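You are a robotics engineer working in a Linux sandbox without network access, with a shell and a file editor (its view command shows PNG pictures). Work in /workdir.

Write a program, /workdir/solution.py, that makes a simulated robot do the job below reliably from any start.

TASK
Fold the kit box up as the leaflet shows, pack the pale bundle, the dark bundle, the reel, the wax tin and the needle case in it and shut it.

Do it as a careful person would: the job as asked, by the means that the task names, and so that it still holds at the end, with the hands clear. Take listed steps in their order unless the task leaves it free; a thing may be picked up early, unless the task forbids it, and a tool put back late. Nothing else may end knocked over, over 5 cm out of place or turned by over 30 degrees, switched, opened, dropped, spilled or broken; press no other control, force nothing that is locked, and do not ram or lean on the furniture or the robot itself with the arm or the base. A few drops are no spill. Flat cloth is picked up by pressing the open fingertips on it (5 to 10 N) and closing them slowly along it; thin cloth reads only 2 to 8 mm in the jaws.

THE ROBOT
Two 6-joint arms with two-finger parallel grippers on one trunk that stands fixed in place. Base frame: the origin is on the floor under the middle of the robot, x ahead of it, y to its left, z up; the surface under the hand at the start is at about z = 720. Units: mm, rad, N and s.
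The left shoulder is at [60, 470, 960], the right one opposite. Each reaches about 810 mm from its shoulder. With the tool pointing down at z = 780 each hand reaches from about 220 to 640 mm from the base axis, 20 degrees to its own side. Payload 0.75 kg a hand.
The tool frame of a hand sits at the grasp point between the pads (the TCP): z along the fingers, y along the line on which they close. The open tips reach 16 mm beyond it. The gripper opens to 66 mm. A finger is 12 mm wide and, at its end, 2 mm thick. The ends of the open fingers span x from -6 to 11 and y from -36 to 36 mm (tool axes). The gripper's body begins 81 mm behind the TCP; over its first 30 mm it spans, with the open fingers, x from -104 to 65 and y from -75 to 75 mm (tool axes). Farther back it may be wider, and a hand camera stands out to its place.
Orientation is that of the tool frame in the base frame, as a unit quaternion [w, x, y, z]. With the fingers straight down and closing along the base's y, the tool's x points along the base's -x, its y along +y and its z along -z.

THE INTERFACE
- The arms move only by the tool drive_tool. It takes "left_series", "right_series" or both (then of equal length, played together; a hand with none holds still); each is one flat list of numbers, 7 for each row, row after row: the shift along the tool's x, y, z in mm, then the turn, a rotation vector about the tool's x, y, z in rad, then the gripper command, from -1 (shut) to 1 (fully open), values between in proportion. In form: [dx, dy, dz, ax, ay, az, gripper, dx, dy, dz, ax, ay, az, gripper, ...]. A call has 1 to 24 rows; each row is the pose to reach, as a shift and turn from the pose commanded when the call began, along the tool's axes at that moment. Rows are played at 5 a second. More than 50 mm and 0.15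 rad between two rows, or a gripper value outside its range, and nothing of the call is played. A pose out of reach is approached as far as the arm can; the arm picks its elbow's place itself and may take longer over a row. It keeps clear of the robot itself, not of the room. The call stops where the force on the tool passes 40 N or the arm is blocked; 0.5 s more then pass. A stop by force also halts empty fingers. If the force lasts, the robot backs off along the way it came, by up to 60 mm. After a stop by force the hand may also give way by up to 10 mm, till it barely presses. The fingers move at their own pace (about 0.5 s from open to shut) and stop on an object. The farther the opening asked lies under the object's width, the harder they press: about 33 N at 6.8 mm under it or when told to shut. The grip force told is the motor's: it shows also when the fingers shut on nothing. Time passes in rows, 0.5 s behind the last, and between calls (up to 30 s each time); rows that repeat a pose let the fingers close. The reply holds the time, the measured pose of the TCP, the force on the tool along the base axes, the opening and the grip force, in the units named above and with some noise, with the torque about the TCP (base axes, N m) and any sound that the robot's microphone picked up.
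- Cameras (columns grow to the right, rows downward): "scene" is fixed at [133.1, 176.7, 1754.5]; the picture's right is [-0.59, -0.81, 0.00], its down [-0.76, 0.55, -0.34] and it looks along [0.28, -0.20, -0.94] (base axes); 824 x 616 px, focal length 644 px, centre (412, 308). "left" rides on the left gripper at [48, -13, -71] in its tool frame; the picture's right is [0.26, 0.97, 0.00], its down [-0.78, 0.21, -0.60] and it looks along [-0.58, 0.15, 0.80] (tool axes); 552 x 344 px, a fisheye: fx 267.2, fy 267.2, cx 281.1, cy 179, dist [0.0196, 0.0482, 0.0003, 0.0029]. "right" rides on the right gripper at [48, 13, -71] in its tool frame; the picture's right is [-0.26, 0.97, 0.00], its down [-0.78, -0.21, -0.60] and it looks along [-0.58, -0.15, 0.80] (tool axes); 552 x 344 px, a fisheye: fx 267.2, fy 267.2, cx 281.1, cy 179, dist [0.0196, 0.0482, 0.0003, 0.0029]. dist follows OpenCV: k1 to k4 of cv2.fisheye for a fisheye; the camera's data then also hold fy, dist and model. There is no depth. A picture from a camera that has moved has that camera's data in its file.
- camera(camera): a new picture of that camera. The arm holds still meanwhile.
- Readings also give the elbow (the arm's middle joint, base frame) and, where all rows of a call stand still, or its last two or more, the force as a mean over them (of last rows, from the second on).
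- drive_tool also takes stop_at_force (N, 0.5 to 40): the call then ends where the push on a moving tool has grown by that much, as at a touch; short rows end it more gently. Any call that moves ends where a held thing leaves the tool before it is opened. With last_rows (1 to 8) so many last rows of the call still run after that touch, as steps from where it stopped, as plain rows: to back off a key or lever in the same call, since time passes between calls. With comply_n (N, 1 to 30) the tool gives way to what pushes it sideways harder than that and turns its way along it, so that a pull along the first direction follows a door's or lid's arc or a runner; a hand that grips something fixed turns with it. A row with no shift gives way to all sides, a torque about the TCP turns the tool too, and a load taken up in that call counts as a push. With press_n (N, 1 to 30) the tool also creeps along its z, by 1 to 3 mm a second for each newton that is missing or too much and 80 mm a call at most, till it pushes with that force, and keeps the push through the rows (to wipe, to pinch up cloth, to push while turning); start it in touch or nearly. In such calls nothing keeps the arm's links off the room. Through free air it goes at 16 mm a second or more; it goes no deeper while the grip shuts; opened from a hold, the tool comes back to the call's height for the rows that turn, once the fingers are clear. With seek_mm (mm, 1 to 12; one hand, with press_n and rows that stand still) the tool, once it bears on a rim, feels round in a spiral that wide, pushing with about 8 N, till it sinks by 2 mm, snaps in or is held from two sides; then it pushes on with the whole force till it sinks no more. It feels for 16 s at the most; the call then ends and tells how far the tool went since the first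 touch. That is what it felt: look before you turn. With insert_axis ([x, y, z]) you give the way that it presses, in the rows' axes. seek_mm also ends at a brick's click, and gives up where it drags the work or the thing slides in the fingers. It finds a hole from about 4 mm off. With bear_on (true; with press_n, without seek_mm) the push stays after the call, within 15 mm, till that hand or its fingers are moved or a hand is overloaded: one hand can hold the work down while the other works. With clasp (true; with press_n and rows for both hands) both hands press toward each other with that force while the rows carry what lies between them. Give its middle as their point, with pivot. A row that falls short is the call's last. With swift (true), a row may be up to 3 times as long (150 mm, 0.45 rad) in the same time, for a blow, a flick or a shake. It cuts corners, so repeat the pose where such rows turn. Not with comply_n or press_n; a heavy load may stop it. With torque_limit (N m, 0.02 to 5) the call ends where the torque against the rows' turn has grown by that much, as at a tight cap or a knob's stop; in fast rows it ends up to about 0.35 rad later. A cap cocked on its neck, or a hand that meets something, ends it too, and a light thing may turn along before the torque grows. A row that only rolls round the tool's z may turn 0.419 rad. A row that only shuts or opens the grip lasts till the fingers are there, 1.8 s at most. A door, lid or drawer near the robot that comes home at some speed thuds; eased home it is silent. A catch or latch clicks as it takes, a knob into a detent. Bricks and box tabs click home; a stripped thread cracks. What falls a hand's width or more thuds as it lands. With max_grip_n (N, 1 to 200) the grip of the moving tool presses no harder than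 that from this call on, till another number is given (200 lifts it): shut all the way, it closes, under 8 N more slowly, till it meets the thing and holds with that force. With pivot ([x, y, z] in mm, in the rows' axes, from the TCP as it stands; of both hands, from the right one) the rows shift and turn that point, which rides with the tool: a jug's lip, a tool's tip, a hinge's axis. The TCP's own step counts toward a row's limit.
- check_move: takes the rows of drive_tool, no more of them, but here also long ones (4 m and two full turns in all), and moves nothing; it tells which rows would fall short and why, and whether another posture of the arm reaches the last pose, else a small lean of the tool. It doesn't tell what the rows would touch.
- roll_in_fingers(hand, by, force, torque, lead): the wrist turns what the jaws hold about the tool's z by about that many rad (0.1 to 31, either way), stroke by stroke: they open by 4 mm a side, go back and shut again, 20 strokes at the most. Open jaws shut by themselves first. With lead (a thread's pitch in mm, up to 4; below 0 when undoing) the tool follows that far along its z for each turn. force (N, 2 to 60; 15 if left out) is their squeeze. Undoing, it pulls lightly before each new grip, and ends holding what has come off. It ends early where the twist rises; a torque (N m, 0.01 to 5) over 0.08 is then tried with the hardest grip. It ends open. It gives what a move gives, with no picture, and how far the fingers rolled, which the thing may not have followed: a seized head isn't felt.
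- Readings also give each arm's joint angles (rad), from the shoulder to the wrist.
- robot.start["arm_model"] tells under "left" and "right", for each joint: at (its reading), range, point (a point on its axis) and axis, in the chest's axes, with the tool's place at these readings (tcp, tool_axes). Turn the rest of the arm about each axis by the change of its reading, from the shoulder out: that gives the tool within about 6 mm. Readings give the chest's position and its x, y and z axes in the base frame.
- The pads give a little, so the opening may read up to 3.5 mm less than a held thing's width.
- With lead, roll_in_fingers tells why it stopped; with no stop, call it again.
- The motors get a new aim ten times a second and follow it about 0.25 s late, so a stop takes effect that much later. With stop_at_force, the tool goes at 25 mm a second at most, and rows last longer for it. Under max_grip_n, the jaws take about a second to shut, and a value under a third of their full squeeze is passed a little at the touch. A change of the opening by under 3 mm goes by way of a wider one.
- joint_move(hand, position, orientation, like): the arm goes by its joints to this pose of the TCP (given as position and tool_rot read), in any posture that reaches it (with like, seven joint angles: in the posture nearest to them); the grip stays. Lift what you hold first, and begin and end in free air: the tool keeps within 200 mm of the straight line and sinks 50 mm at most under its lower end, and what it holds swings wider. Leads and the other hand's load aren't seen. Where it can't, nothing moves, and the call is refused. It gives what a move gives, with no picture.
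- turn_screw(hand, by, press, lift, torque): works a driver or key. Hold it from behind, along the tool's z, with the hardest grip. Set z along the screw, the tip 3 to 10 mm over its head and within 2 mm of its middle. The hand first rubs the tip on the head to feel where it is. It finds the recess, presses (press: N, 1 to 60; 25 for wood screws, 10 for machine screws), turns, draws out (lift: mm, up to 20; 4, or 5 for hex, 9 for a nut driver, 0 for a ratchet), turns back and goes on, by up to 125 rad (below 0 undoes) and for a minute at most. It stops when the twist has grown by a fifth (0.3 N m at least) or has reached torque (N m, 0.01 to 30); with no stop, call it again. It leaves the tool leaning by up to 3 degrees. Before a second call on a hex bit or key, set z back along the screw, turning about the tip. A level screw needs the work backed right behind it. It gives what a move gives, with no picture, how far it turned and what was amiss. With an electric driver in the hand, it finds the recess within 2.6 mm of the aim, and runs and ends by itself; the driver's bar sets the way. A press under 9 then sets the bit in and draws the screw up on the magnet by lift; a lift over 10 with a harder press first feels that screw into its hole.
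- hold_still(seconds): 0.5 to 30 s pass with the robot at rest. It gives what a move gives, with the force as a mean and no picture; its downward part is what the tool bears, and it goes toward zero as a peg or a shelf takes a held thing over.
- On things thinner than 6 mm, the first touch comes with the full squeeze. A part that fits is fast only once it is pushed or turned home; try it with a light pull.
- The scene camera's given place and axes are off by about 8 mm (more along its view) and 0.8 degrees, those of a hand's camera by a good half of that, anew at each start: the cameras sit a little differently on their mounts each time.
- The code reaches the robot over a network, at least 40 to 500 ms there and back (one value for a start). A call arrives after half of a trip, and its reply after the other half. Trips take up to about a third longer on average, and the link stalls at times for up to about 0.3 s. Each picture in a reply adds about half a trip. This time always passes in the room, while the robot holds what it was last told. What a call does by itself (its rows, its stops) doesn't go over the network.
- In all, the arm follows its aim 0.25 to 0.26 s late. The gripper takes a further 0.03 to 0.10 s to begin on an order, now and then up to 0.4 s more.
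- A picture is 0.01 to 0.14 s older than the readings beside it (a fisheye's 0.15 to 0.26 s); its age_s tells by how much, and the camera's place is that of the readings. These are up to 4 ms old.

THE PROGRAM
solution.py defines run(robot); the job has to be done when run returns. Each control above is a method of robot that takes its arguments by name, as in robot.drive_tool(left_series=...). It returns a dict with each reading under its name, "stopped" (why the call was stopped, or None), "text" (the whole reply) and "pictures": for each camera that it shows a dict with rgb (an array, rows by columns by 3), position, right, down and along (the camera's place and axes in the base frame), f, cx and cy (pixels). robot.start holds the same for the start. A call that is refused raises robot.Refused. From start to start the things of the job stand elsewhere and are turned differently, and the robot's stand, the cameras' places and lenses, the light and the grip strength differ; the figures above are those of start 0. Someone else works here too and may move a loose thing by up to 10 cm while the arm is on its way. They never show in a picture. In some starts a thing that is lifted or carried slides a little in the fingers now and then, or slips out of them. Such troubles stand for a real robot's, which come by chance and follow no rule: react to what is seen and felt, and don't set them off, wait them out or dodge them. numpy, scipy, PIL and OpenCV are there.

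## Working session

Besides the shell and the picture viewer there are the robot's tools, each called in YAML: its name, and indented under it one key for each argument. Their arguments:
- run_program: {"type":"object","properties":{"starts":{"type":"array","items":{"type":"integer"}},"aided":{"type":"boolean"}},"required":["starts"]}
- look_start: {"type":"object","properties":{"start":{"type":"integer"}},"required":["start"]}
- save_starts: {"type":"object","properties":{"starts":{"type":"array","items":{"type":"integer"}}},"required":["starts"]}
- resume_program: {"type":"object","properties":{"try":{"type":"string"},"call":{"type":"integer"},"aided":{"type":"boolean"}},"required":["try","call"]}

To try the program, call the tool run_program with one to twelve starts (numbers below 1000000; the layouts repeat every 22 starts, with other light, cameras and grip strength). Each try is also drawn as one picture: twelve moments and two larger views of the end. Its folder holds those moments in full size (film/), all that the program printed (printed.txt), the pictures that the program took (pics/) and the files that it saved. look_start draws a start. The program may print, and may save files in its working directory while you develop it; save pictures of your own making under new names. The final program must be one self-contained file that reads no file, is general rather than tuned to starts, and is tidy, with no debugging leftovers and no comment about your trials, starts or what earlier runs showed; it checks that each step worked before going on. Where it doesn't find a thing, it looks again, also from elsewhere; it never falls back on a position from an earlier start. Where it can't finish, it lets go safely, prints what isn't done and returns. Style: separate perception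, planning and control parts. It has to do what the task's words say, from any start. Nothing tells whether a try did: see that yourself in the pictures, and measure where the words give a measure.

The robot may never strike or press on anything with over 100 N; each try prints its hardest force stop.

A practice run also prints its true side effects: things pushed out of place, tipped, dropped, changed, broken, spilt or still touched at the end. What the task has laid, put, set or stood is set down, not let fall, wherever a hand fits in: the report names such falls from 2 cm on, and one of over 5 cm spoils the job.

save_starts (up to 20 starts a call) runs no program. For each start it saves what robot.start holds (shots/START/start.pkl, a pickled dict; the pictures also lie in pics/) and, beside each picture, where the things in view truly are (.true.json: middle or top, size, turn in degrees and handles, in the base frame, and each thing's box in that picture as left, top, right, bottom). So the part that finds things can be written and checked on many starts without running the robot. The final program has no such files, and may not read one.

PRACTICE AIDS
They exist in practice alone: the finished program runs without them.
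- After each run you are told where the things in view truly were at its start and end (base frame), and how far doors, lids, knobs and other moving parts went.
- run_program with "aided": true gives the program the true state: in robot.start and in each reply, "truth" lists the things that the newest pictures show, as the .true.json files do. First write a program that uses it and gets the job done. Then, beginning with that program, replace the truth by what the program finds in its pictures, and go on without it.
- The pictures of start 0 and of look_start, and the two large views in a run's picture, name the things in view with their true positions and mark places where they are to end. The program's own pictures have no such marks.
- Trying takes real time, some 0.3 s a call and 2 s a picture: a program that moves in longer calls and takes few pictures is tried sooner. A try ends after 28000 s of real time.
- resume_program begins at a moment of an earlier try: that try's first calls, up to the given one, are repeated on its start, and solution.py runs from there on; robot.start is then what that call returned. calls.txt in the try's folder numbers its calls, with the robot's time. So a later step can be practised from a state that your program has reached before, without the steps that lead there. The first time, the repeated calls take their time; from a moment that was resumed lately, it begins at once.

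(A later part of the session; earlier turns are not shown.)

resume_program:
  try: "024_start13"
  call: 491
  aided: true

```text
start 13: the program ran to its end; ended at 893 s after 99 calls; force stops 1, the hardest at 40 N; side effects: none; picture: runs/026_start13/film.png
truly, at the start (base frame, mm): kit box middle [479.0, -29.0, 721.0], turned 11.0 degrees; pale bundle middle [573.0, 300.0, 732.0], turned -73.0 degrees; kit box inside top [479.0, -27.0, 723.0], turned 11.0 degrees; dark bundle middle [463.0, 393.0, 732.0], turned -102.0 degrees; reel middle [625.0, -388.0, 732.0], turned 42.0 degrees; wax tin middle [649.0, -262.0, 730.0], turned -130.0 degrees; needle case middle [340.0, -301.0, 729.0], turned -179.0 degrees; kit box inner wall middle [512.0, -195.0, 721.0], turned to -0.0 degrees (shut 90.0, open 0.0); kit box wall top middle [506.0, -168.0, 721.0], turned to -0.0 degrees (shut 90.0, open 0.0); kit box left front ear middle [396.0, -160.0, 721.0], turned to -0.0 degrees (shut 90.0, open 0.0); kit box front wall middle [501.0, -139.0, 721.0], turned to -0.0 degrees (shut 90.0, open 0.0); kit box left back ear middle [353.0, 60.0, 721.0], turned to 0.0 degrees (shut 90.0, open 0.0); kit box left lid wing middle [342.0, 171.0, 721.0], turned to 0.0 degrees (shut 90.0, open 0.0); kit box right front ear middle [606.0, -119.0, 721.0], turned to -0.0 degrees (shut 90.0, open 0.0); kit box back wall middle [458.0, 81.0, 721.0], turned to -0.0 degrees (shut 90.0, open 0.0); kit box lid middle [437.0, 186.0, 721.0], turned to 0.0 degrees (shut 90.0, open 0.0)
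truly, at the end (base frame, mm): kit box middle [403.0, -16.0, 721.0], turned 2.0 degrees; pale bundle middle [573.0, 300.0, 732.0], turned -73.0 degrees; kit box inside top [403.0, -14.0, 723.0], turned 2.0 degrees; dark bundle middle [463.0, 393.0, 732.0], turned -102.0 degrees; reel middle [625.0, -388.0, 732.0], turned 42.0 degrees; wax tin middle [649.0, -262.0, 730.0], turned -130.0 degrees; needle case middle [340.0, -301.0, 729.0], turned -179.0 degrees; kit box lid flap middle [390.0, 306.0, 722.0], turned to 0.0 degrees (shut 90.0, open 0.0); kit box left lid wing middle [297.0, 203.0, 722.0], turned to 0.1 degrees (shut 90.0, open 0.0); kit box lid middle [394.0, 203.0, 722.0], turned to -0.2 degrees (shut 90.0, open 0.0); kit box wall top middle [407.0, -133.0, 765.0], turned to 55.1 degrees (shut 90.0, open 0.0); kit box right lid wing middle [491.0, 210.0, 722.0], turned to 0.0 degrees (shut 90.0, open 0.0); pale slat middle [463.0, -606.0, 748.0], turned -90.0 degrees; gift tray middle [450.0, 585.0, 734.0], turned -90.0 degrees; kit box inner wall middle [406.0, -109.0, 779.0], turned to 48.0 degrees (shut 90.0, open 0.0); kit box front wall middle [407.0, -118.0, 742.0], turned to 51.4 degrees (shut 90.0, open 0.0)
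truly, parts that move: kit box inner wall turns from 90 (shut) to 0 (open) degrees: -0 at the start, -0 to 90.7 on the way, 48 at the end; kit box wall top turns from 90 (shut) to 0 (open) degrees: -0 at the start, -0 to 96.8 on the way, 55.1 at the end; kit box left front ear turns from 90 (shut) to 0 (open) degrees: -0 at the start, -0 to 106.5 on the way, 92.3 at the end; kit box front wall turns from 90 (shut) to 0 (open) degrees: -0 at the start, -0 to 92.1 on the way, 51.4 at the end; kit box left back ear turns from 90 (shut) to 0 (open) degrees: 0 at the start, 0 to 92 on the way, 91.9 at the end; kit box left lid wing turns from 90 (shut) to 0 (open) degrees: 0 at the start, 0 to 0.1 on the way, 0.1 at the end; kit box right front ear turns from 90 (shut) to 0 (open) degrees: -0 at the start, -0 to 110 on the way, 86.9 at the end; kit box back wall turns from 90 (shut) to 0 (open) degrees: -0 at the start, -0 to 0.2 on the way, 0.2 at the end
```

```bash
cd /workdir; cut -c1-200 runs/026_*/log.txt
```

```text
   Style(lean=-10, flip=1) 34.0
   1       r [   3.7 -110.5   75.7] lag [-1.   0.4 -0.2] F [-7 -6  2] w 0.0 | holder [ 0.4 -0.1 -0. ] #505 front=73
   3       r [  3.3 -79.1  69.3] lag [-1.4  3.6  1.5] F [-6 -9  6] w 27.7 | holder [ 0.4 -0.1 -0.1] #507 inner=12 ridge=35 front=92 feR=110 feL=106
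   5       r [  3.2 -78.3  44.2] lag [-1.4 -1.1 -3.5] F [-5 -4  8] w 34.1 | holder [ 0.5 -0.2 -0.1] #509 ridge=93 inner=13 front=84 sR=90
   !! 510 drive_tool ['stopped in row 4 (right hand): the held thing left the tool; the commanded pose is now the measured one']
   7       r [  4.6 -76.5  31. ] lag [0. 0. 0.] F [ 6  8 -2] w 29.0 #511 ridge=92 inner=46 front=88 feL=90 sR=89
   9       r [  7.3 -77.4  36.8] lag [2.6 4.5 9.5] F [-7 -9  4] w 33.4 | holder [-0.   0.1 -0.3] #513 ridge=96 inner=43 front=88 feL=90 sR=90
  squeezed r [  9.5 -80.9  37.3] lag [ 4.8  4.5 14.9] F [7 7 5] w 19.2 | holder [ 0.8  0.6 -0.4] #515 ridge=95 inner=63 front=90 sR=90
  squeezed r [  9.6 -80.9  38.9] lag [ 4.9  2.3 18.3] F [2 2 8] w 15.3 | holder [ 0.9  0.7 -0.4] #517 ridge=94 inner=64 front=90 sR=90
  squeezed r [ 10.1 -80.4  40.1] lag [ 5.5  0.8 20.3] F [ 0 -1 12] w 12.9 | holder [ 1.1  0.9 -0.4] #519 ridge=94 front=90 inner=64 sR=90
  eased    r [ 12.1 -79.5  35.8] lag [ 7.4  3.7 23. ] F [-10 -13  27] w 14.9 | holder [ 1.4  1.1 -0.5] #521 ridge=94 front=90 inner=64 sR=90
  seated   r [ 12.3 -79.9  35.2] lag [ 7.6  3.3 22.4] F [-8 -9 32] w 15.1 | holder [ 1.4  1.1 -0.5] #523 ridge=97 front=90 inner=61 sR=90
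  opened   r [ 10.2 -78.1  33.8] lag [-2.1  1.8 -1.4] F [ 0  2 -5] w 30.6 | holder [ 1.3  1.1 -0.4] #525 ridge=87 inner=52 front=87 feL=90 sR=89
## measure t=817 call 528 [412.6  -0.4   3.1] front=51 ridge=55 inner=36 sL=91 feL=92 beL=92 sR=83 feR=89 beR=88
## measure t=824 call 533 [412.2   0.2   3. ] front=51 ridge=55 inner=36 sL=91 feL=90 beL=92 sR=83 feR=89 beR=88
## rolled t=830 call 540 [412.2   0.2   3. ] front=51 ridge=55 inner=36 sL=91 feL=90 beL=92 sR=83 feR=89 beR=88
saved s4 after call 540
   Style(lean=-15, flip=1) 34.0
   1       r [  3.3 -90.3  63.3] lag [-1.3  1.7  0.2] F [-5 -7  3] w 9.9 | holder [ 0.4 -0.3 -0.1] #555 ridge=57 front=63
   3       r [  2.5 -68.5  63.1] lag [-2.1 11.2  8.7] F [-5 -7 11] w 34.7 | holder [ 0.5 -0.3 -0.1] #557 ridge=68 front=79 feR=106 sR=86
   5       r [  3.  -71.6  59.9] lag [-1.6  5.7 11.9] F [-8 -2 29] w 31.8 | holder [ 0.9 -0.4 -0.2] #559 inner=28 ridge=83 front=76 feR=104 sR=92
   !! 560 drive_tool ['stopped in row 3 (right hand): the force on the tool passed its limit at 40 N (the readings are from after the stop); the commanded pose is now the measured one']
   7       r [  3.7 -69.8  59.4] lag [0. 0. 0.] F [4 6 2] w 32.3 #561 inner=34 ridge=78 front=75 feR=102 sR=91
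   9       r [  6.5 -72.5  51.2] lag [ 1.9  9.2 23.5] F [-13  -9  30] w 31.0 | holder [ 0.4 -0.2 -0.6] #563 inner=80 ridge=42 front=74 feR=95 feL=97 sR=92
  squeezed r [  4.4 -62.1  47.6] lag [-0.2 23.2 24.9] F [ 6 15 12] w 0.0 | holder [-0.6 -2.2 -0.5] #565 inner=75 ridge=47 front=74 feR=94 feL=97 sR=91
  squeezed r [  4.2 -62.1  47.4] lag [-0.4 21.1 26.3] F [ 5 10 12] w 0.0 | holder [-0.6 -2.2 -0.5] #567 inner=73 ridge=49 front=74 feR=93 feL=97 sR=91
  squeezed r [  4.2 -62.1  47.7] lag [-0.4 19.1 27.5] F [ 3  9 11] w 0.0 | holder [-0.5 -2.2 -0.5] #569 inner=72 ridge=49 front=74 feR=93 feL=97 sR=91
  eased    r [  4.2 -55.5  46.9] lag [-0.4 27.7 33.7] F [-8 -4 31] w 12.2 | holder [-0.4 -2.5 -0.7] #571 inner=77 ridge=46 front=76 feR=92 feL=97 sR=90
  seated   r [  4.9 -58.4  42.1] lag [ 0.3 24.8 28.9] F [-7 -1 32] w 0.0 | holder [-0.4 -2.5 -0.6] #573 inner=91 ridge=35 front=81 feR=94 feL=97 sR=90
  opened   r [  1.8 -47.   45.5] lag [-3.1 11.4  3.4] F [1 6 0] w 29.5 | holder [-2.  -4.4 -0.3] #575 inner=71 ridge=52 front=79 feL=97 sR=90
## measure t=879 call 578 [412.9  -8.7   2.5] front=51 ridge=55 inner=48 sL=92 feL=92 beL=92 sR=83 feR=87 beR=88
## measure t=886 call 583 [412.9  -8.4   2.7] front=51 ridge=55 inner=48 sL=92 feL=92 beL=92 sR=83 feR=87 beR=88
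## rolled t=893 call 590 [413.   -8.2   2.6] front=51 ridge=55 inner=48 sL=92 feL=92 beL=92 sR=83 feR=87 beR=88
saved s4 after call 590
```

```bash
cd /workdir && wc -l src/* dev/*.py && cat src/10_geometry.py src/20_card.py
```

```text
   111 src/10_geometry.py
   157 src/20_card.py
   155 src/30_arm.py
   221 src/40_vision.py
    82 src/60_plan.py
   196 src/65_strokes.py
   183 src/70_control.py
   210 src/80_fold.py
    15 dev/cal1.py
    25 dev/cal2.py
    10 dev/cal3.py
    31 dev/cal4.py
    40 dev/cal5.py
    18 dev/cal6.py
    18 dev/cal7.py
    35 dev/dry.py
    21 dev/e1.py
    29 dev/e10.py
    29 dev/e11.py
    16 dev/e12.py
    24 dev/e13.py
    22 dev/e14.py
    20 dev/e2.py
    28 dev/e3.py
    21 dev/e4.py
    18 dev/e5.py
    22 dev/e6.py
    23 dev/e7.py
    18 dev/e8.py
    19 dev/e9.py
     4 dev/ed.py
    20 dev/fing.py
    37 dev/fing2.py
    14 dev/geo.py
    14 dev/kin0.py
    11 dev/leaf.py
    81 dev/lib0.py
     4 dev/load.py
    11 dev/off.py
    19 dev/ortho.py
     7 dev/p1.py
    22 dev/srv.py
    22 dev/srv2.py
    14 dev/srv3.py
    20 dev/stiff.py
    13 dev/t1.py
    19 dev/t2.py
    22 dev/tcal.py
    29 dev/tile.py
    65 dev/v0.py
    99 dev/x.py
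  2364 total
"""Fold the kit box as its leaflet shows, pack the five things and shut it.

Units are mm, N and degrees unless a name says otherwise; joint angles are in rad.
Poses are 4 x 4 matrices.
"""
import itertools
from collections import namedtuple

import cv2
import numpy as np
from scipy.spatial.transform import Rotation


# ======================================================================================
# Geometry
# ======================================================================================

TABLE = 720.0
HANDS = ("left", "right")
EX, EY, EZ = np.eye(3)


class Trouble(Exception):
    """A step did not work and cannot be put right."""


def other(hand):
    return HANDS[hand == "left"]


def vec(*values):
    return np.array(values, float)


def unit(v):
    v = np.asarray(v, float)
    return v / (np.linalg.norm(v, axis=-1, keepdims=True) + 1e-12)


def sind(degrees):
    return np.sin(np.radians(degrees))


def cosd(degrees):
    return np.cos(np.radians(degrees))


def wrap(degrees, period=360.0):
    return (degrees + period / 2) % period - period / 2


def spin(rotation_vector):
    return cv2.Rodrigues(np.asarray(rotation_vector, float))[0]


def turn(axis, degrees):
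    return spin(unit(axis) * np.radians(degrees))


def rotation_vector(rotation):
    return Rotation.from_matrix(rotation).as_rotvec()


def pose(rotation=np.eye(3), position=(0, 0, 0)):
    result = np.eye(4)
    result[:3, :3], result[:3, 3] = rotation, position
    return result


def turn_about(point, axis, degrees):
    rotation = turn(axis, degrees)
    return pose(rotation, point - rotation @ point)


def shifted(transform, shift):
    return pose(position=shift) @ transform


def raised(transform, height):
    return shifted(transform, height * EZ)


def part_of(step, share):
    return pose(spin(rotation_vector(step[:3, :3]) * share), step[:3, 3] * share)


def nudge(six):
    """Pose of a shift (first three numbers) and a turn in degrees (last three)."""
    return pose(spin(np.radians(six[3:])), six[:3])


def carry(transform, points):
    return np.asarray(points, float) @ transform[:3, :3].T + transform[:3, 3]


def inverse(transform):
    return np.linalg.inv(transform)


def twists(transform):
    """Motions (columns: speed at the origin, turn) of a frame per mm along and per degree about its axes."""
    axes, origin = transform[:3, :3], transform[:3, 3]
    turns = np.radians(axes)
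    return np.block([[axes, np.cross(origin, turns.T).T], [np.zeros((3, 3)), turns]])


def on_table(place):
    """Pose of something that lies on the table at (x, y, yaw)."""
    return pose(turn(EZ, place[2]), (place[0], place[1], TABLE))


# ======================================================================================
# The card: its panels as they lie flat (x across, y toward the lid, origin under the floor's middle)
# ======================================================================================

THICK = 2.5
SIDE_X, SIDE_END, WALL_Y, WALL = 81.5, 83.2, 86.6, 51.2
RIDGE, INNER = 6.9, 49.0
LID_X, LID, WING, FLAP = 77.0, 162.8, 43.5, 42.0
LID_Y = WALL_Y + WALL
SIGNS = (-1, 1)

Panel = namedtuple("Panel", "parent hinge outward outline")


def _panels():
    def whole(half):
        return half + [(-x, y) for x, y in reversed(half)]

    top, inner, tip = -LID_Y, -LID_Y - RIDGE, LID_Y + LID
    panels = {
        "floor": (None, (0, 0), (0, 1), whole([(SIDE_X, -WALL_Y), (SIDE_X, WALL_Y)])),
        "front": ("floor", (0, -WALL_Y), (0, -1), whole([(83.5, top), (83.5, -WALL_Y)])),
        "ridge": ("front", (0, top), (0, -1), whole([(79.3, inner), (79.3, top)])),
        "inner": ("ridge", (0, inner), (0, -1), whole([(76, inner - INNER), (79.3, inner)])),
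        "back": ("floor", (0, WALL_Y), (0, 1), whole([(SIDE_X, WALL_Y), (SIDE_X, LID_Y)])),
        "lid": ("back", (0, LID_Y), (0, 1), whole([(LID_X, LID_Y), (LID_X, tip)])),
        "flap": ("lid", (0, tip), (0, 1), whole([(73, tip), (60.3, tip + FLAP)])),
    }
    for s in SIGNS:
        pairs = {
            "side": ("floor", (SIDE_X, 0), (1, 0),
                     [(SIDE_X, -SIDE_END), (133, -SIDE_END), (133, SIDE_END), (SIDE_X, SIDE_END)]),
            "front ear": (("side", s), (108, -SIDE_END), (0, -1),
                          [(85, -142.5), (120.3, -142.5), (131.5, -123), (131.5, -SIDE_END), (85, -SIDE_END)]),
            "back ear": (("side", s), (108, SIDE_END), (0, 1),
                         [(85, SIDE_END), (131.5, SIDE_END), (131.5, 121), (120, 141), (85, 141)]),
            "wing": ("lid", (LID_X, 220), (1, 0),
                     [(LID_X, 143), (91, 149), (104, 163), (120.5, 190), (120.5, 275), (LID_X, 292.5)]),
            "tab": ("inner", (45, inner - INNER), (0, -1),
                    [(30, -196.4), (59, -196.4), (61, inner - INNER), (28, inner - INNER)]),
        }
        for name, (parent, hinge, outward, outline) in pairs.items():
            panels[name, s] = (parent, (s * hinge[0], hinge[1]), (s * outward[0], outward[1]),
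                               [(s * x, y) for x, y in outline[::s]])
    return {name: Panel(parent, vec(*hinge, THICK / 2), vec(*outward, 0), np.array(outline, float))
            for name, (parent, hinge, outward, outline) in panels.items()}


PANELS = _panels()
EARS = list(itertools.product(("front ear", "back ear"), SIGNS))


def _rim(panel, step=5.0):
    """Points along a panel's outline, with the outward direction at each."""
    points, normals = [], []
    for a, b in zip(panel.outline, np.roll(panel.outline, -1, axis=0)):
        length = np.linalg.norm(b - a)
        if length > 12:
            along = (b - a) / length
            for distance in np.linspace(3, length - 3, int(length / step)):
                points.append((*(a + along * distance), THICK / 2))
                normals.append((along[1], -along[0], 0))
    return np.array(points), np.array(normals)


RIMS = {name: _rim(panel) for name, panel in PANELS.items()}


class Box:
    """Where the card lies (x, y, yaw) and how far each panel is folded."""

    def __init__(self, place, folds=()):
        self.place = np.array(place, float)
        self.folds = dict.fromkeys(PANELS, 0.0)
        self.folds.update(folds)

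    def folded(self, folds):
        return Box(self.place, {**self.folds, **folds})

    def frames(self):
        """Each panel's transform from flat card coordinates to the room."""
        frames = {None: on_table(self.place)}
        for name, panel in PANELS.items():
            frames[name] = frames[panel.parent] @ turn_about(panel.hinge, np.cross(panel.outward, EZ), self.folds[name])
        del frames[None]
        return frames

    def first_hit(self, eye, points, frames=None):
        """Distance from the eye to the card along the ray through each point; inf where it misses."""
        nearest = np.full(len(points), np.inf)
        rays = unit(points - eye)
        for name, frame in (frames or self.frames()).items():
            start, local = carry(inverse(frame), eye), rays @ frame[:3, :3]
            distance = (THICK / 2 - start[2]) / np.where(abs(local[:, 2]) < 1e-6, 1e-6, local[:, 2])
            spot = start[:2] + local[:, :2] * distance[:, None]
            outline = PANELS[name].outline
            edges, offsets = np.roll(outline, -1, axis=0) - outline, spot[:, None] - outline
            inside = (edges[:, 0] * offsets[..., 1] >= edges[:, 1] * offsets[..., 0]).all(1) & (distance > 0)
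            nearest = np.where(inside, np.minimum(nearest, distance), nearest)
        return nearest

    def distance(self, points, names=PANELS):
        """Distance of each point from these panels."""
        nearest, frames = np.full(len(points), np.inf), self.frames()
        for name in names:
            local, outline = carry(inverse(frames[name]), points), PANELS[name].outline
            edges, offsets = np.roll(outline, -1, axis=0) - outline, local[:, None, :2] - outline
            inside = (edges[:, 0] * offsets[..., 1] >= edges[:, 1] * offsets[..., 0]).all(1)
            shares = np.clip((offsets * edges).sum(2) / (edges * edges).sum(1), 0, 1)
            beside = np.where(inside, 0, np.linalg.norm(offsets - shares[..., None] * edges, axis=2).min(1))
            nearest = np.minimum(nearest, np.hypot(beside, local[:, 2] - THICK / 2) - THICK / 2)
        return nearest

    def outside(self, name, y):
        """The point on the middle line of a panel's outer face that lies at this y on the flat card."""
        return carry(self.frames()[name], vec(0, y, 0))

    def point(self, x, y, z=0.0):
        return carry(on_table(self.place), vec(x, y, z))

    def way(self, x, y, z=0.0):
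        return turn(EZ, self.place[2]) @ vec(x, y, z)


class Crease:
    """A panel's hinge. Angles count from `out`, where the panel points when flat, toward `up`."""

    YIELD, KEPT, STRENGTH = 11.0, 0.6, 0.7

    def __init__(self, box, name):
        panel = PANELS[name]
        frame = box.frames()[panel.parent]
        self.origin, self.out, self.up = carry(frame, panel.hinge), frame[:3, :3] @ panel.outward, frame[:3, 2]
        self.name, self.along, self.rest = name, np.cross(self.out, self.up), box.folds[name]
        self.length = np.ptp(panel.outline @ np.cross(panel.outward, EZ)[:2])
        self.reach = ((panel.outline - panel.hinge[:2]) @ panel.outward[:2]).max()

    def ray(self, angle):
        return cosd(angle) * self.out + sind(angle) * self.up

    def at(self, angle, radius):
        return self.origin + radius * self.ray(angle)

    def moment(self, angle):
        """N mm that it takes to hold the panel at this angle."""
        farthest = max(angle, self.overfold_for(max(self.rest, 0)))
        share = (angle - self.rest_after(farthest)) / (farthest - self.rest_after(farthest))
        return self.STRENGTH * self.length * (1 + 0.004 * farthest) * max(0.0, share)

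    @classmethod
    def rest_after(cls, angle):
        """Where a panel springs back to from this angle."""
        return cls.KEPT * max(0.0, angle - cls.YIELD)

    @classmethod
    def overfold_for(cls, rest):
        return rest / cls.KEPT + cls.YIELD
```

```bash
cd /workdir && cat src/65_strokes.py
```

```text
# ======================================================================================
# Planning: the hands' poses and strokes on the card
# ======================================================================================

TIP_HALF, PAD_SLOPE = 4.75, 5.0
FINGER_BALLS = 36
Style = namedtuple("Style", "lean flip")
STYLES = [Style(lean, flip) for lean in range(-40, 41, 5) for flip in SIGNS]


def finger_pose(style, direction, closing, point, offset=0.0):
    """Tool pose with the fingers along `direction`, but leaning about `closing` and turned round as the style says.

    The fingertips' foremost corners lie on a line through `point`, which is `offset` from their middle along `closing`.
    """
    fingers = turn(closing, style.lean) @ direction
    corner = TIP_HALF * np.sign(style.lean) * np.cross(fingers, closing)
    return aim(fingers, style.flip * closing, point - offset * closing - corner)


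def stroke_body(arm, steps):
    return np.concatenate([arm.body(arm.joints_for(step.tool), step.opening or 0.0) for step in steps])


def comfort(arm, steps, room, others=None):
    """How well a stroke suits an arm: about the least room (mm) that its joints and its body have left."""
    steps = [steps[0]._replace(tool=raised(steps[0].tool, 60))] + steps[:-1:1 + len(steps) // 4] + steps[-1:]
    postures = np.array([arm.joints_for(step.tool) for step in steps])
    joints = 150 * min(arm.margin(q) for q in postures) - 100 * (abs(np.diff(postures, axis=0)).max() > 2)
    if joints < -20:
        return joints - 100
    bodies = np.array([arm.body(q, step.opening or 0.0) for q, step in zip(postures, steps)])
    rooms = [joints, room.clearance(bodies[:, FINGER_BALLS:].reshape(-1, 4)).min() + 10]
    if room.spared:
        fingers = bodies[:, :FINGER_BALLS].reshape(-1, 4)
        rooms.append(2 * (room.box.distance(fingers[:, :3], room.spared) - fingers[:, 3]).min())
    if others is not None:
        rooms.append(gap_between(bodies.reshape(-1, 4), others).min())
    return -10 * np.log(np.exp(-np.array(rooms + [60]) / 10).sum()) - abs(postures[:, 5]).max()


def easiest(arm, room, plan, styles=STYLES, others=None):
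    """The style in which the stroke `plan(style)` suits the arm best."""
    return max(styles, key=lambda style: comfort(arm, plan(style), room, others))


def easiest_step(arm, room, steps, others=None):
    return easiest(arm, room, lambda step: [step], steps, others)


def pressing_poses(arm, point):
    """Poses in which the shut fingers stand on a point."""
    ahead, poses = np.degrees(np.arctan2(*(point - arm.shoulder)[1::-1])), []
    for heading, lean, twist in itertools.product((-45, -20, 0, 25), (10, 22, 34, 44), range(-135, 136, 45)):
        axes = turn(EZ, ahead + arm.side * heading) @ turn(EY, -lean) @ turn(EZ, twist)
        tool = aim(-axes[:, 2], axes[:, 1], point)
        poses.append(raised(tool, TIP_HALF * abs(tool[2, 0]) + 2 * abs(tool[2, 1])))
    return [Step(tool, opening=0.0) for tool in poses]


CLAMPED = 85.0


def clamping_poses(wall, foot):
    """Poses in which the jaws take a wall between them, with their tips on the floor at its foot."""
    return [Step(finger_pose(style, -wall.ray(CLAMPED), wall.ray(CLAMPED - 90), foot), opening=50.0) for style in STYLES]


FORK_TILT, PRELOAD, LIFT = 6.0, 11.0, 42.0


def fork_step(style, crease, point, push=NO_PUSH, opening=OPEN, pace=7):
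    """The open hand, tilted outward a little, with the tip of its outer pad on `point`."""
    tool = finger_pose(style, -crease.ray(90 - FORK_TILT), crease.ray(-FORK_TILT), point, opening / 2)
    return Step(tool, push, opening, pace)


def hook_step(style, crease, edge, gap, height, push=NO_PUSH):
    """The outer pad stands `gap` outside a panel's edge, its tip `height` over the table."""
    return fork_step(style, crease, vec(*edge[:2], TABLE + height) + gap * crease.out, push, pace=4)


def lift_steps(style, crease, preload):
    """The outer pad carries a panel's edge up by friction."""
    return [fork_step(style, crease, crease.at(angle, crease.reach) - THICK / 2 * crease.ray(angle + 90),
                      crease.moment(angle) / crease.reach * crease.ray(angle + 90)
                      - preload * (1 - angle / 100) * crease.ray(angle)) for angle in np.linspace(0, LIFT, 5)[1:]]


def sweep_step(style, crease, angle):
    """The outer pad holds the panel at this angle: first by its edge, later by its face."""
    overlap = crease.reach * np.interp(angle, (20, 70, 120, 150), (0.22, 0.29, 0.29, 0.22))
    pad, face = 90 - FORK_TILT - PAD_SLOPE, crease.ray(angle + 90)
    point = crease.at(angle, crease.reach) - overlap * crease.ray(max(angle, pad)) - THICK / 2 * face
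    point[2] = max(point[2], TABLE + 2)
    lever = crease.reach - (overlap if angle > pad else 0)
    push = crease.moment(angle) / lever * face - np.interp(angle, (40, 80), (4, 2)) * crease.ray(angle)
    return fork_step(style, crease, point, push, np.interp(angle, (45, 115), (OPEN, 26)))


def ear_steps(style, box, name, overfold):
    """The inner finger takes an ear round its crease; then the jaws squeeze it against the side wall."""
    crease, radius = Crease(box, name), 36.0
    inward, side = unit(crease.up * (1, 1, 0)), Crease(box, PANELS[name].parent)
    hinge = crease.origin + side.ray(side.rest) * 2

    def step(along, inside, push=NO_PUSH, opening=None):
        opening = np.clip(inside + 24, 8, OPEN) if opening is None else opening
        point = hinge + along * crease.out + inside * inward
        return Step(finger_pose(style, -EZ, inward, point, opening / 2), push, opening, 8)

    def round_to(angle, force):
        way = cosd(angle) * inward - sind(angle) * crease.out
        return step(radius * cosd(angle), radius * sind(angle), force * way)

    first = crease.rest - 38
    circle = [round_to(angle, crease.moment(angle + 10) / radius) for angle in np.linspace(first, 135, 9)]
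    gap = 45 * np.tan(np.radians(180 - overfold)) + 1.5
    squeeze = [step(-radius, gap + 8, opening=gap + 16), step(-radius, gap, opening=gap), step(-radius, gap, opening=gap)]
    return circle, squeeze, [round_to(angle, 0) for angle in (135, 110, 85, 60)]


Chain = namedtuple("Chain", "names edge lift rise opening")
FRONT = Chain(("front", "ridge", "inner"), -LID_Y - RIDGE - INNER,
              ((4, 3, 1), (9, 6, 3), (15, 10, 5), (23, 14, 7), (38, 19, 9)),
              ((22, 12, 5), (40, 17, 7), (58, 20, 8), (74, 24, 9), (86, 30, 11)), 30.0)
BACK = Chain(("back", "lid"), LID_Y + LID + THICK / 2,
             ((2, 1), (5, 4), (10, 8), (18, 12), (30, 15)),
             ((18, 8), (32, 10), (46, 11), (60, 11), (74, 12), (86, 14), (90, 27)), OPEN)


def chain_point(box, chain, folds=(), back=0.0):
    """A point `back` mm from the free edge of a chain of panels that have these folds."""
    return box.folded(dict(zip(chain.names, folds))).outside(chain.names[-1], chain.edge - back * np.sign(chain.edge))


def chain_lift_steps(style, box, chain):
    """The outer pad carries a chain's free edge up by friction."""
    crease, edges = Crease(box, chain.names[0]), [chain_point(box, chain, folds) for folds in chain.lift]
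    return [fork_step(style, crease, edge, preload * unit(crease.origin - edge) + 1.5 * EZ)
            for edge, preload in zip(edges, (11, 10, 8, 6, 4))]


def chain_rise_steps(style, box, chain):
    """The outer pad pushes a chain along till its first panel stands."""
    crease = Crease(box, chain.names[0])
    return [fork_step(style, crease, chain_point(box, chain, folds) - 16 * crease.ray(max(sum(folds), 79)),
                      -2 * crease.out, OPEN if folds[0] < 50 else chain.opening, 14)
            for folds in chain.rise if folds[0] > crease.rest + 5]


def roll_over_steps(style, box):
    """The inner finger takes the inner wall over the ears and the outer one comes down behind the front wall.

    The jaws then shut aslant, which lifts the tabs over the floor to their slots.
    """
    inward, front = box.way(0, 1), box.point(0, -WALL_Y - THICK / 2)

    def step(point, tilt, behind, push, sink):
        lean = max(0, -tilt) * np.pi / 180 * (TABLE + WALL - point[2])
        opening = np.clip(((point - front) @ inward + behind + 0.8 * lean) / cosd(tilt), 0, OPEN)
        axes = turn(np.cross(inward, EZ), tilt)
        return Step(finger_pose(style, -axes @ EZ, axes @ inward, point, opening / 2), push * inward - sink * EZ, opening, 7)

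    start = chain_point(box, FRONT, back=28)
    start -= inward * (12 + max(0, (start - chain_point(box, FRONT)) @ inward))
    now = vec(*(box.folds[name] for name in FRONT.names))
    rising = (((64, 20, 7), 1, 0), ((78, 27, 10), 3, 0), ((87, 42, 14), 4, 1), ((88, 60, 16), 3, 4))
    sinking = ((-61, 52, 18, 5, 0, 8), (-62, 42, 14, 3, 0, 9), (-64, 32, 5, 2, 0, 8), (-66, 25, -8, 2, 0, 6),
               (-67, 21, -20, 1, 1, 6))
    over = [step(start, 18, 10, 0, 0)]
    over += [step(chain_point(box, FRONT, np.maximum(folds, now), 28), 18, 8, push, sink) for folds, push, sink in rising]
    over += [step(box.point(0, y, z), *row) for y, z, *row in sinking]
    squeeze = [step(box.point(0, -78.5, 19), tilt, -4, 1, 7)._replace(opening=0.0) for tilt in (-20, -10, 0)]
    ease = [step(box.point(0, -78.5, z), 0, 0, 1, 12)._replace(opening=opening)
            for z, opening in zip(np.linspace(18, 12, 16), np.linspace(5, 12.5, 16))]
    return over, squeeze, ease


def shutting_steps(style, box):
    """The shut fingers push the lid over and down."""
    heading, twist = style
    now = vec(box.folds["back"], box.folds["lid"])
    table = [now - (7, 0)] + [folds for folds in ((62, 12), (76, 16), (86, 26), (88, 42), (88, 56), (88, 68), (88, 78),
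                                                  (88, 85), (90, 90)) if sum(folds) > now.sum() + 4]
    steps = []
    for folds in table:
        lean = np.interp(sum(folds), (90, 180), (48, 25))
        axes = turn(EZ, box.place[2] + heading - 90) @ turn(EY, -lean) @ turn(EZ, twist)
        tool = aim(-axes[:, 2], axes[:, 1], chain_point(box, BACK, folds, 30))
        face = box.way(0, -sind(sum(folds)), cosd(sum(folds)))
        steps.append(Step(shifted(tool, -TIP_HALF * abs(tool[:3, 0] @ face) * face), 1.5 * face, 0.0, 12))
    return steps


SHUTTING_STYLES = list(itertools.product((-30, -15, 0, 15, 30), range(-180, 180, 45)))
```

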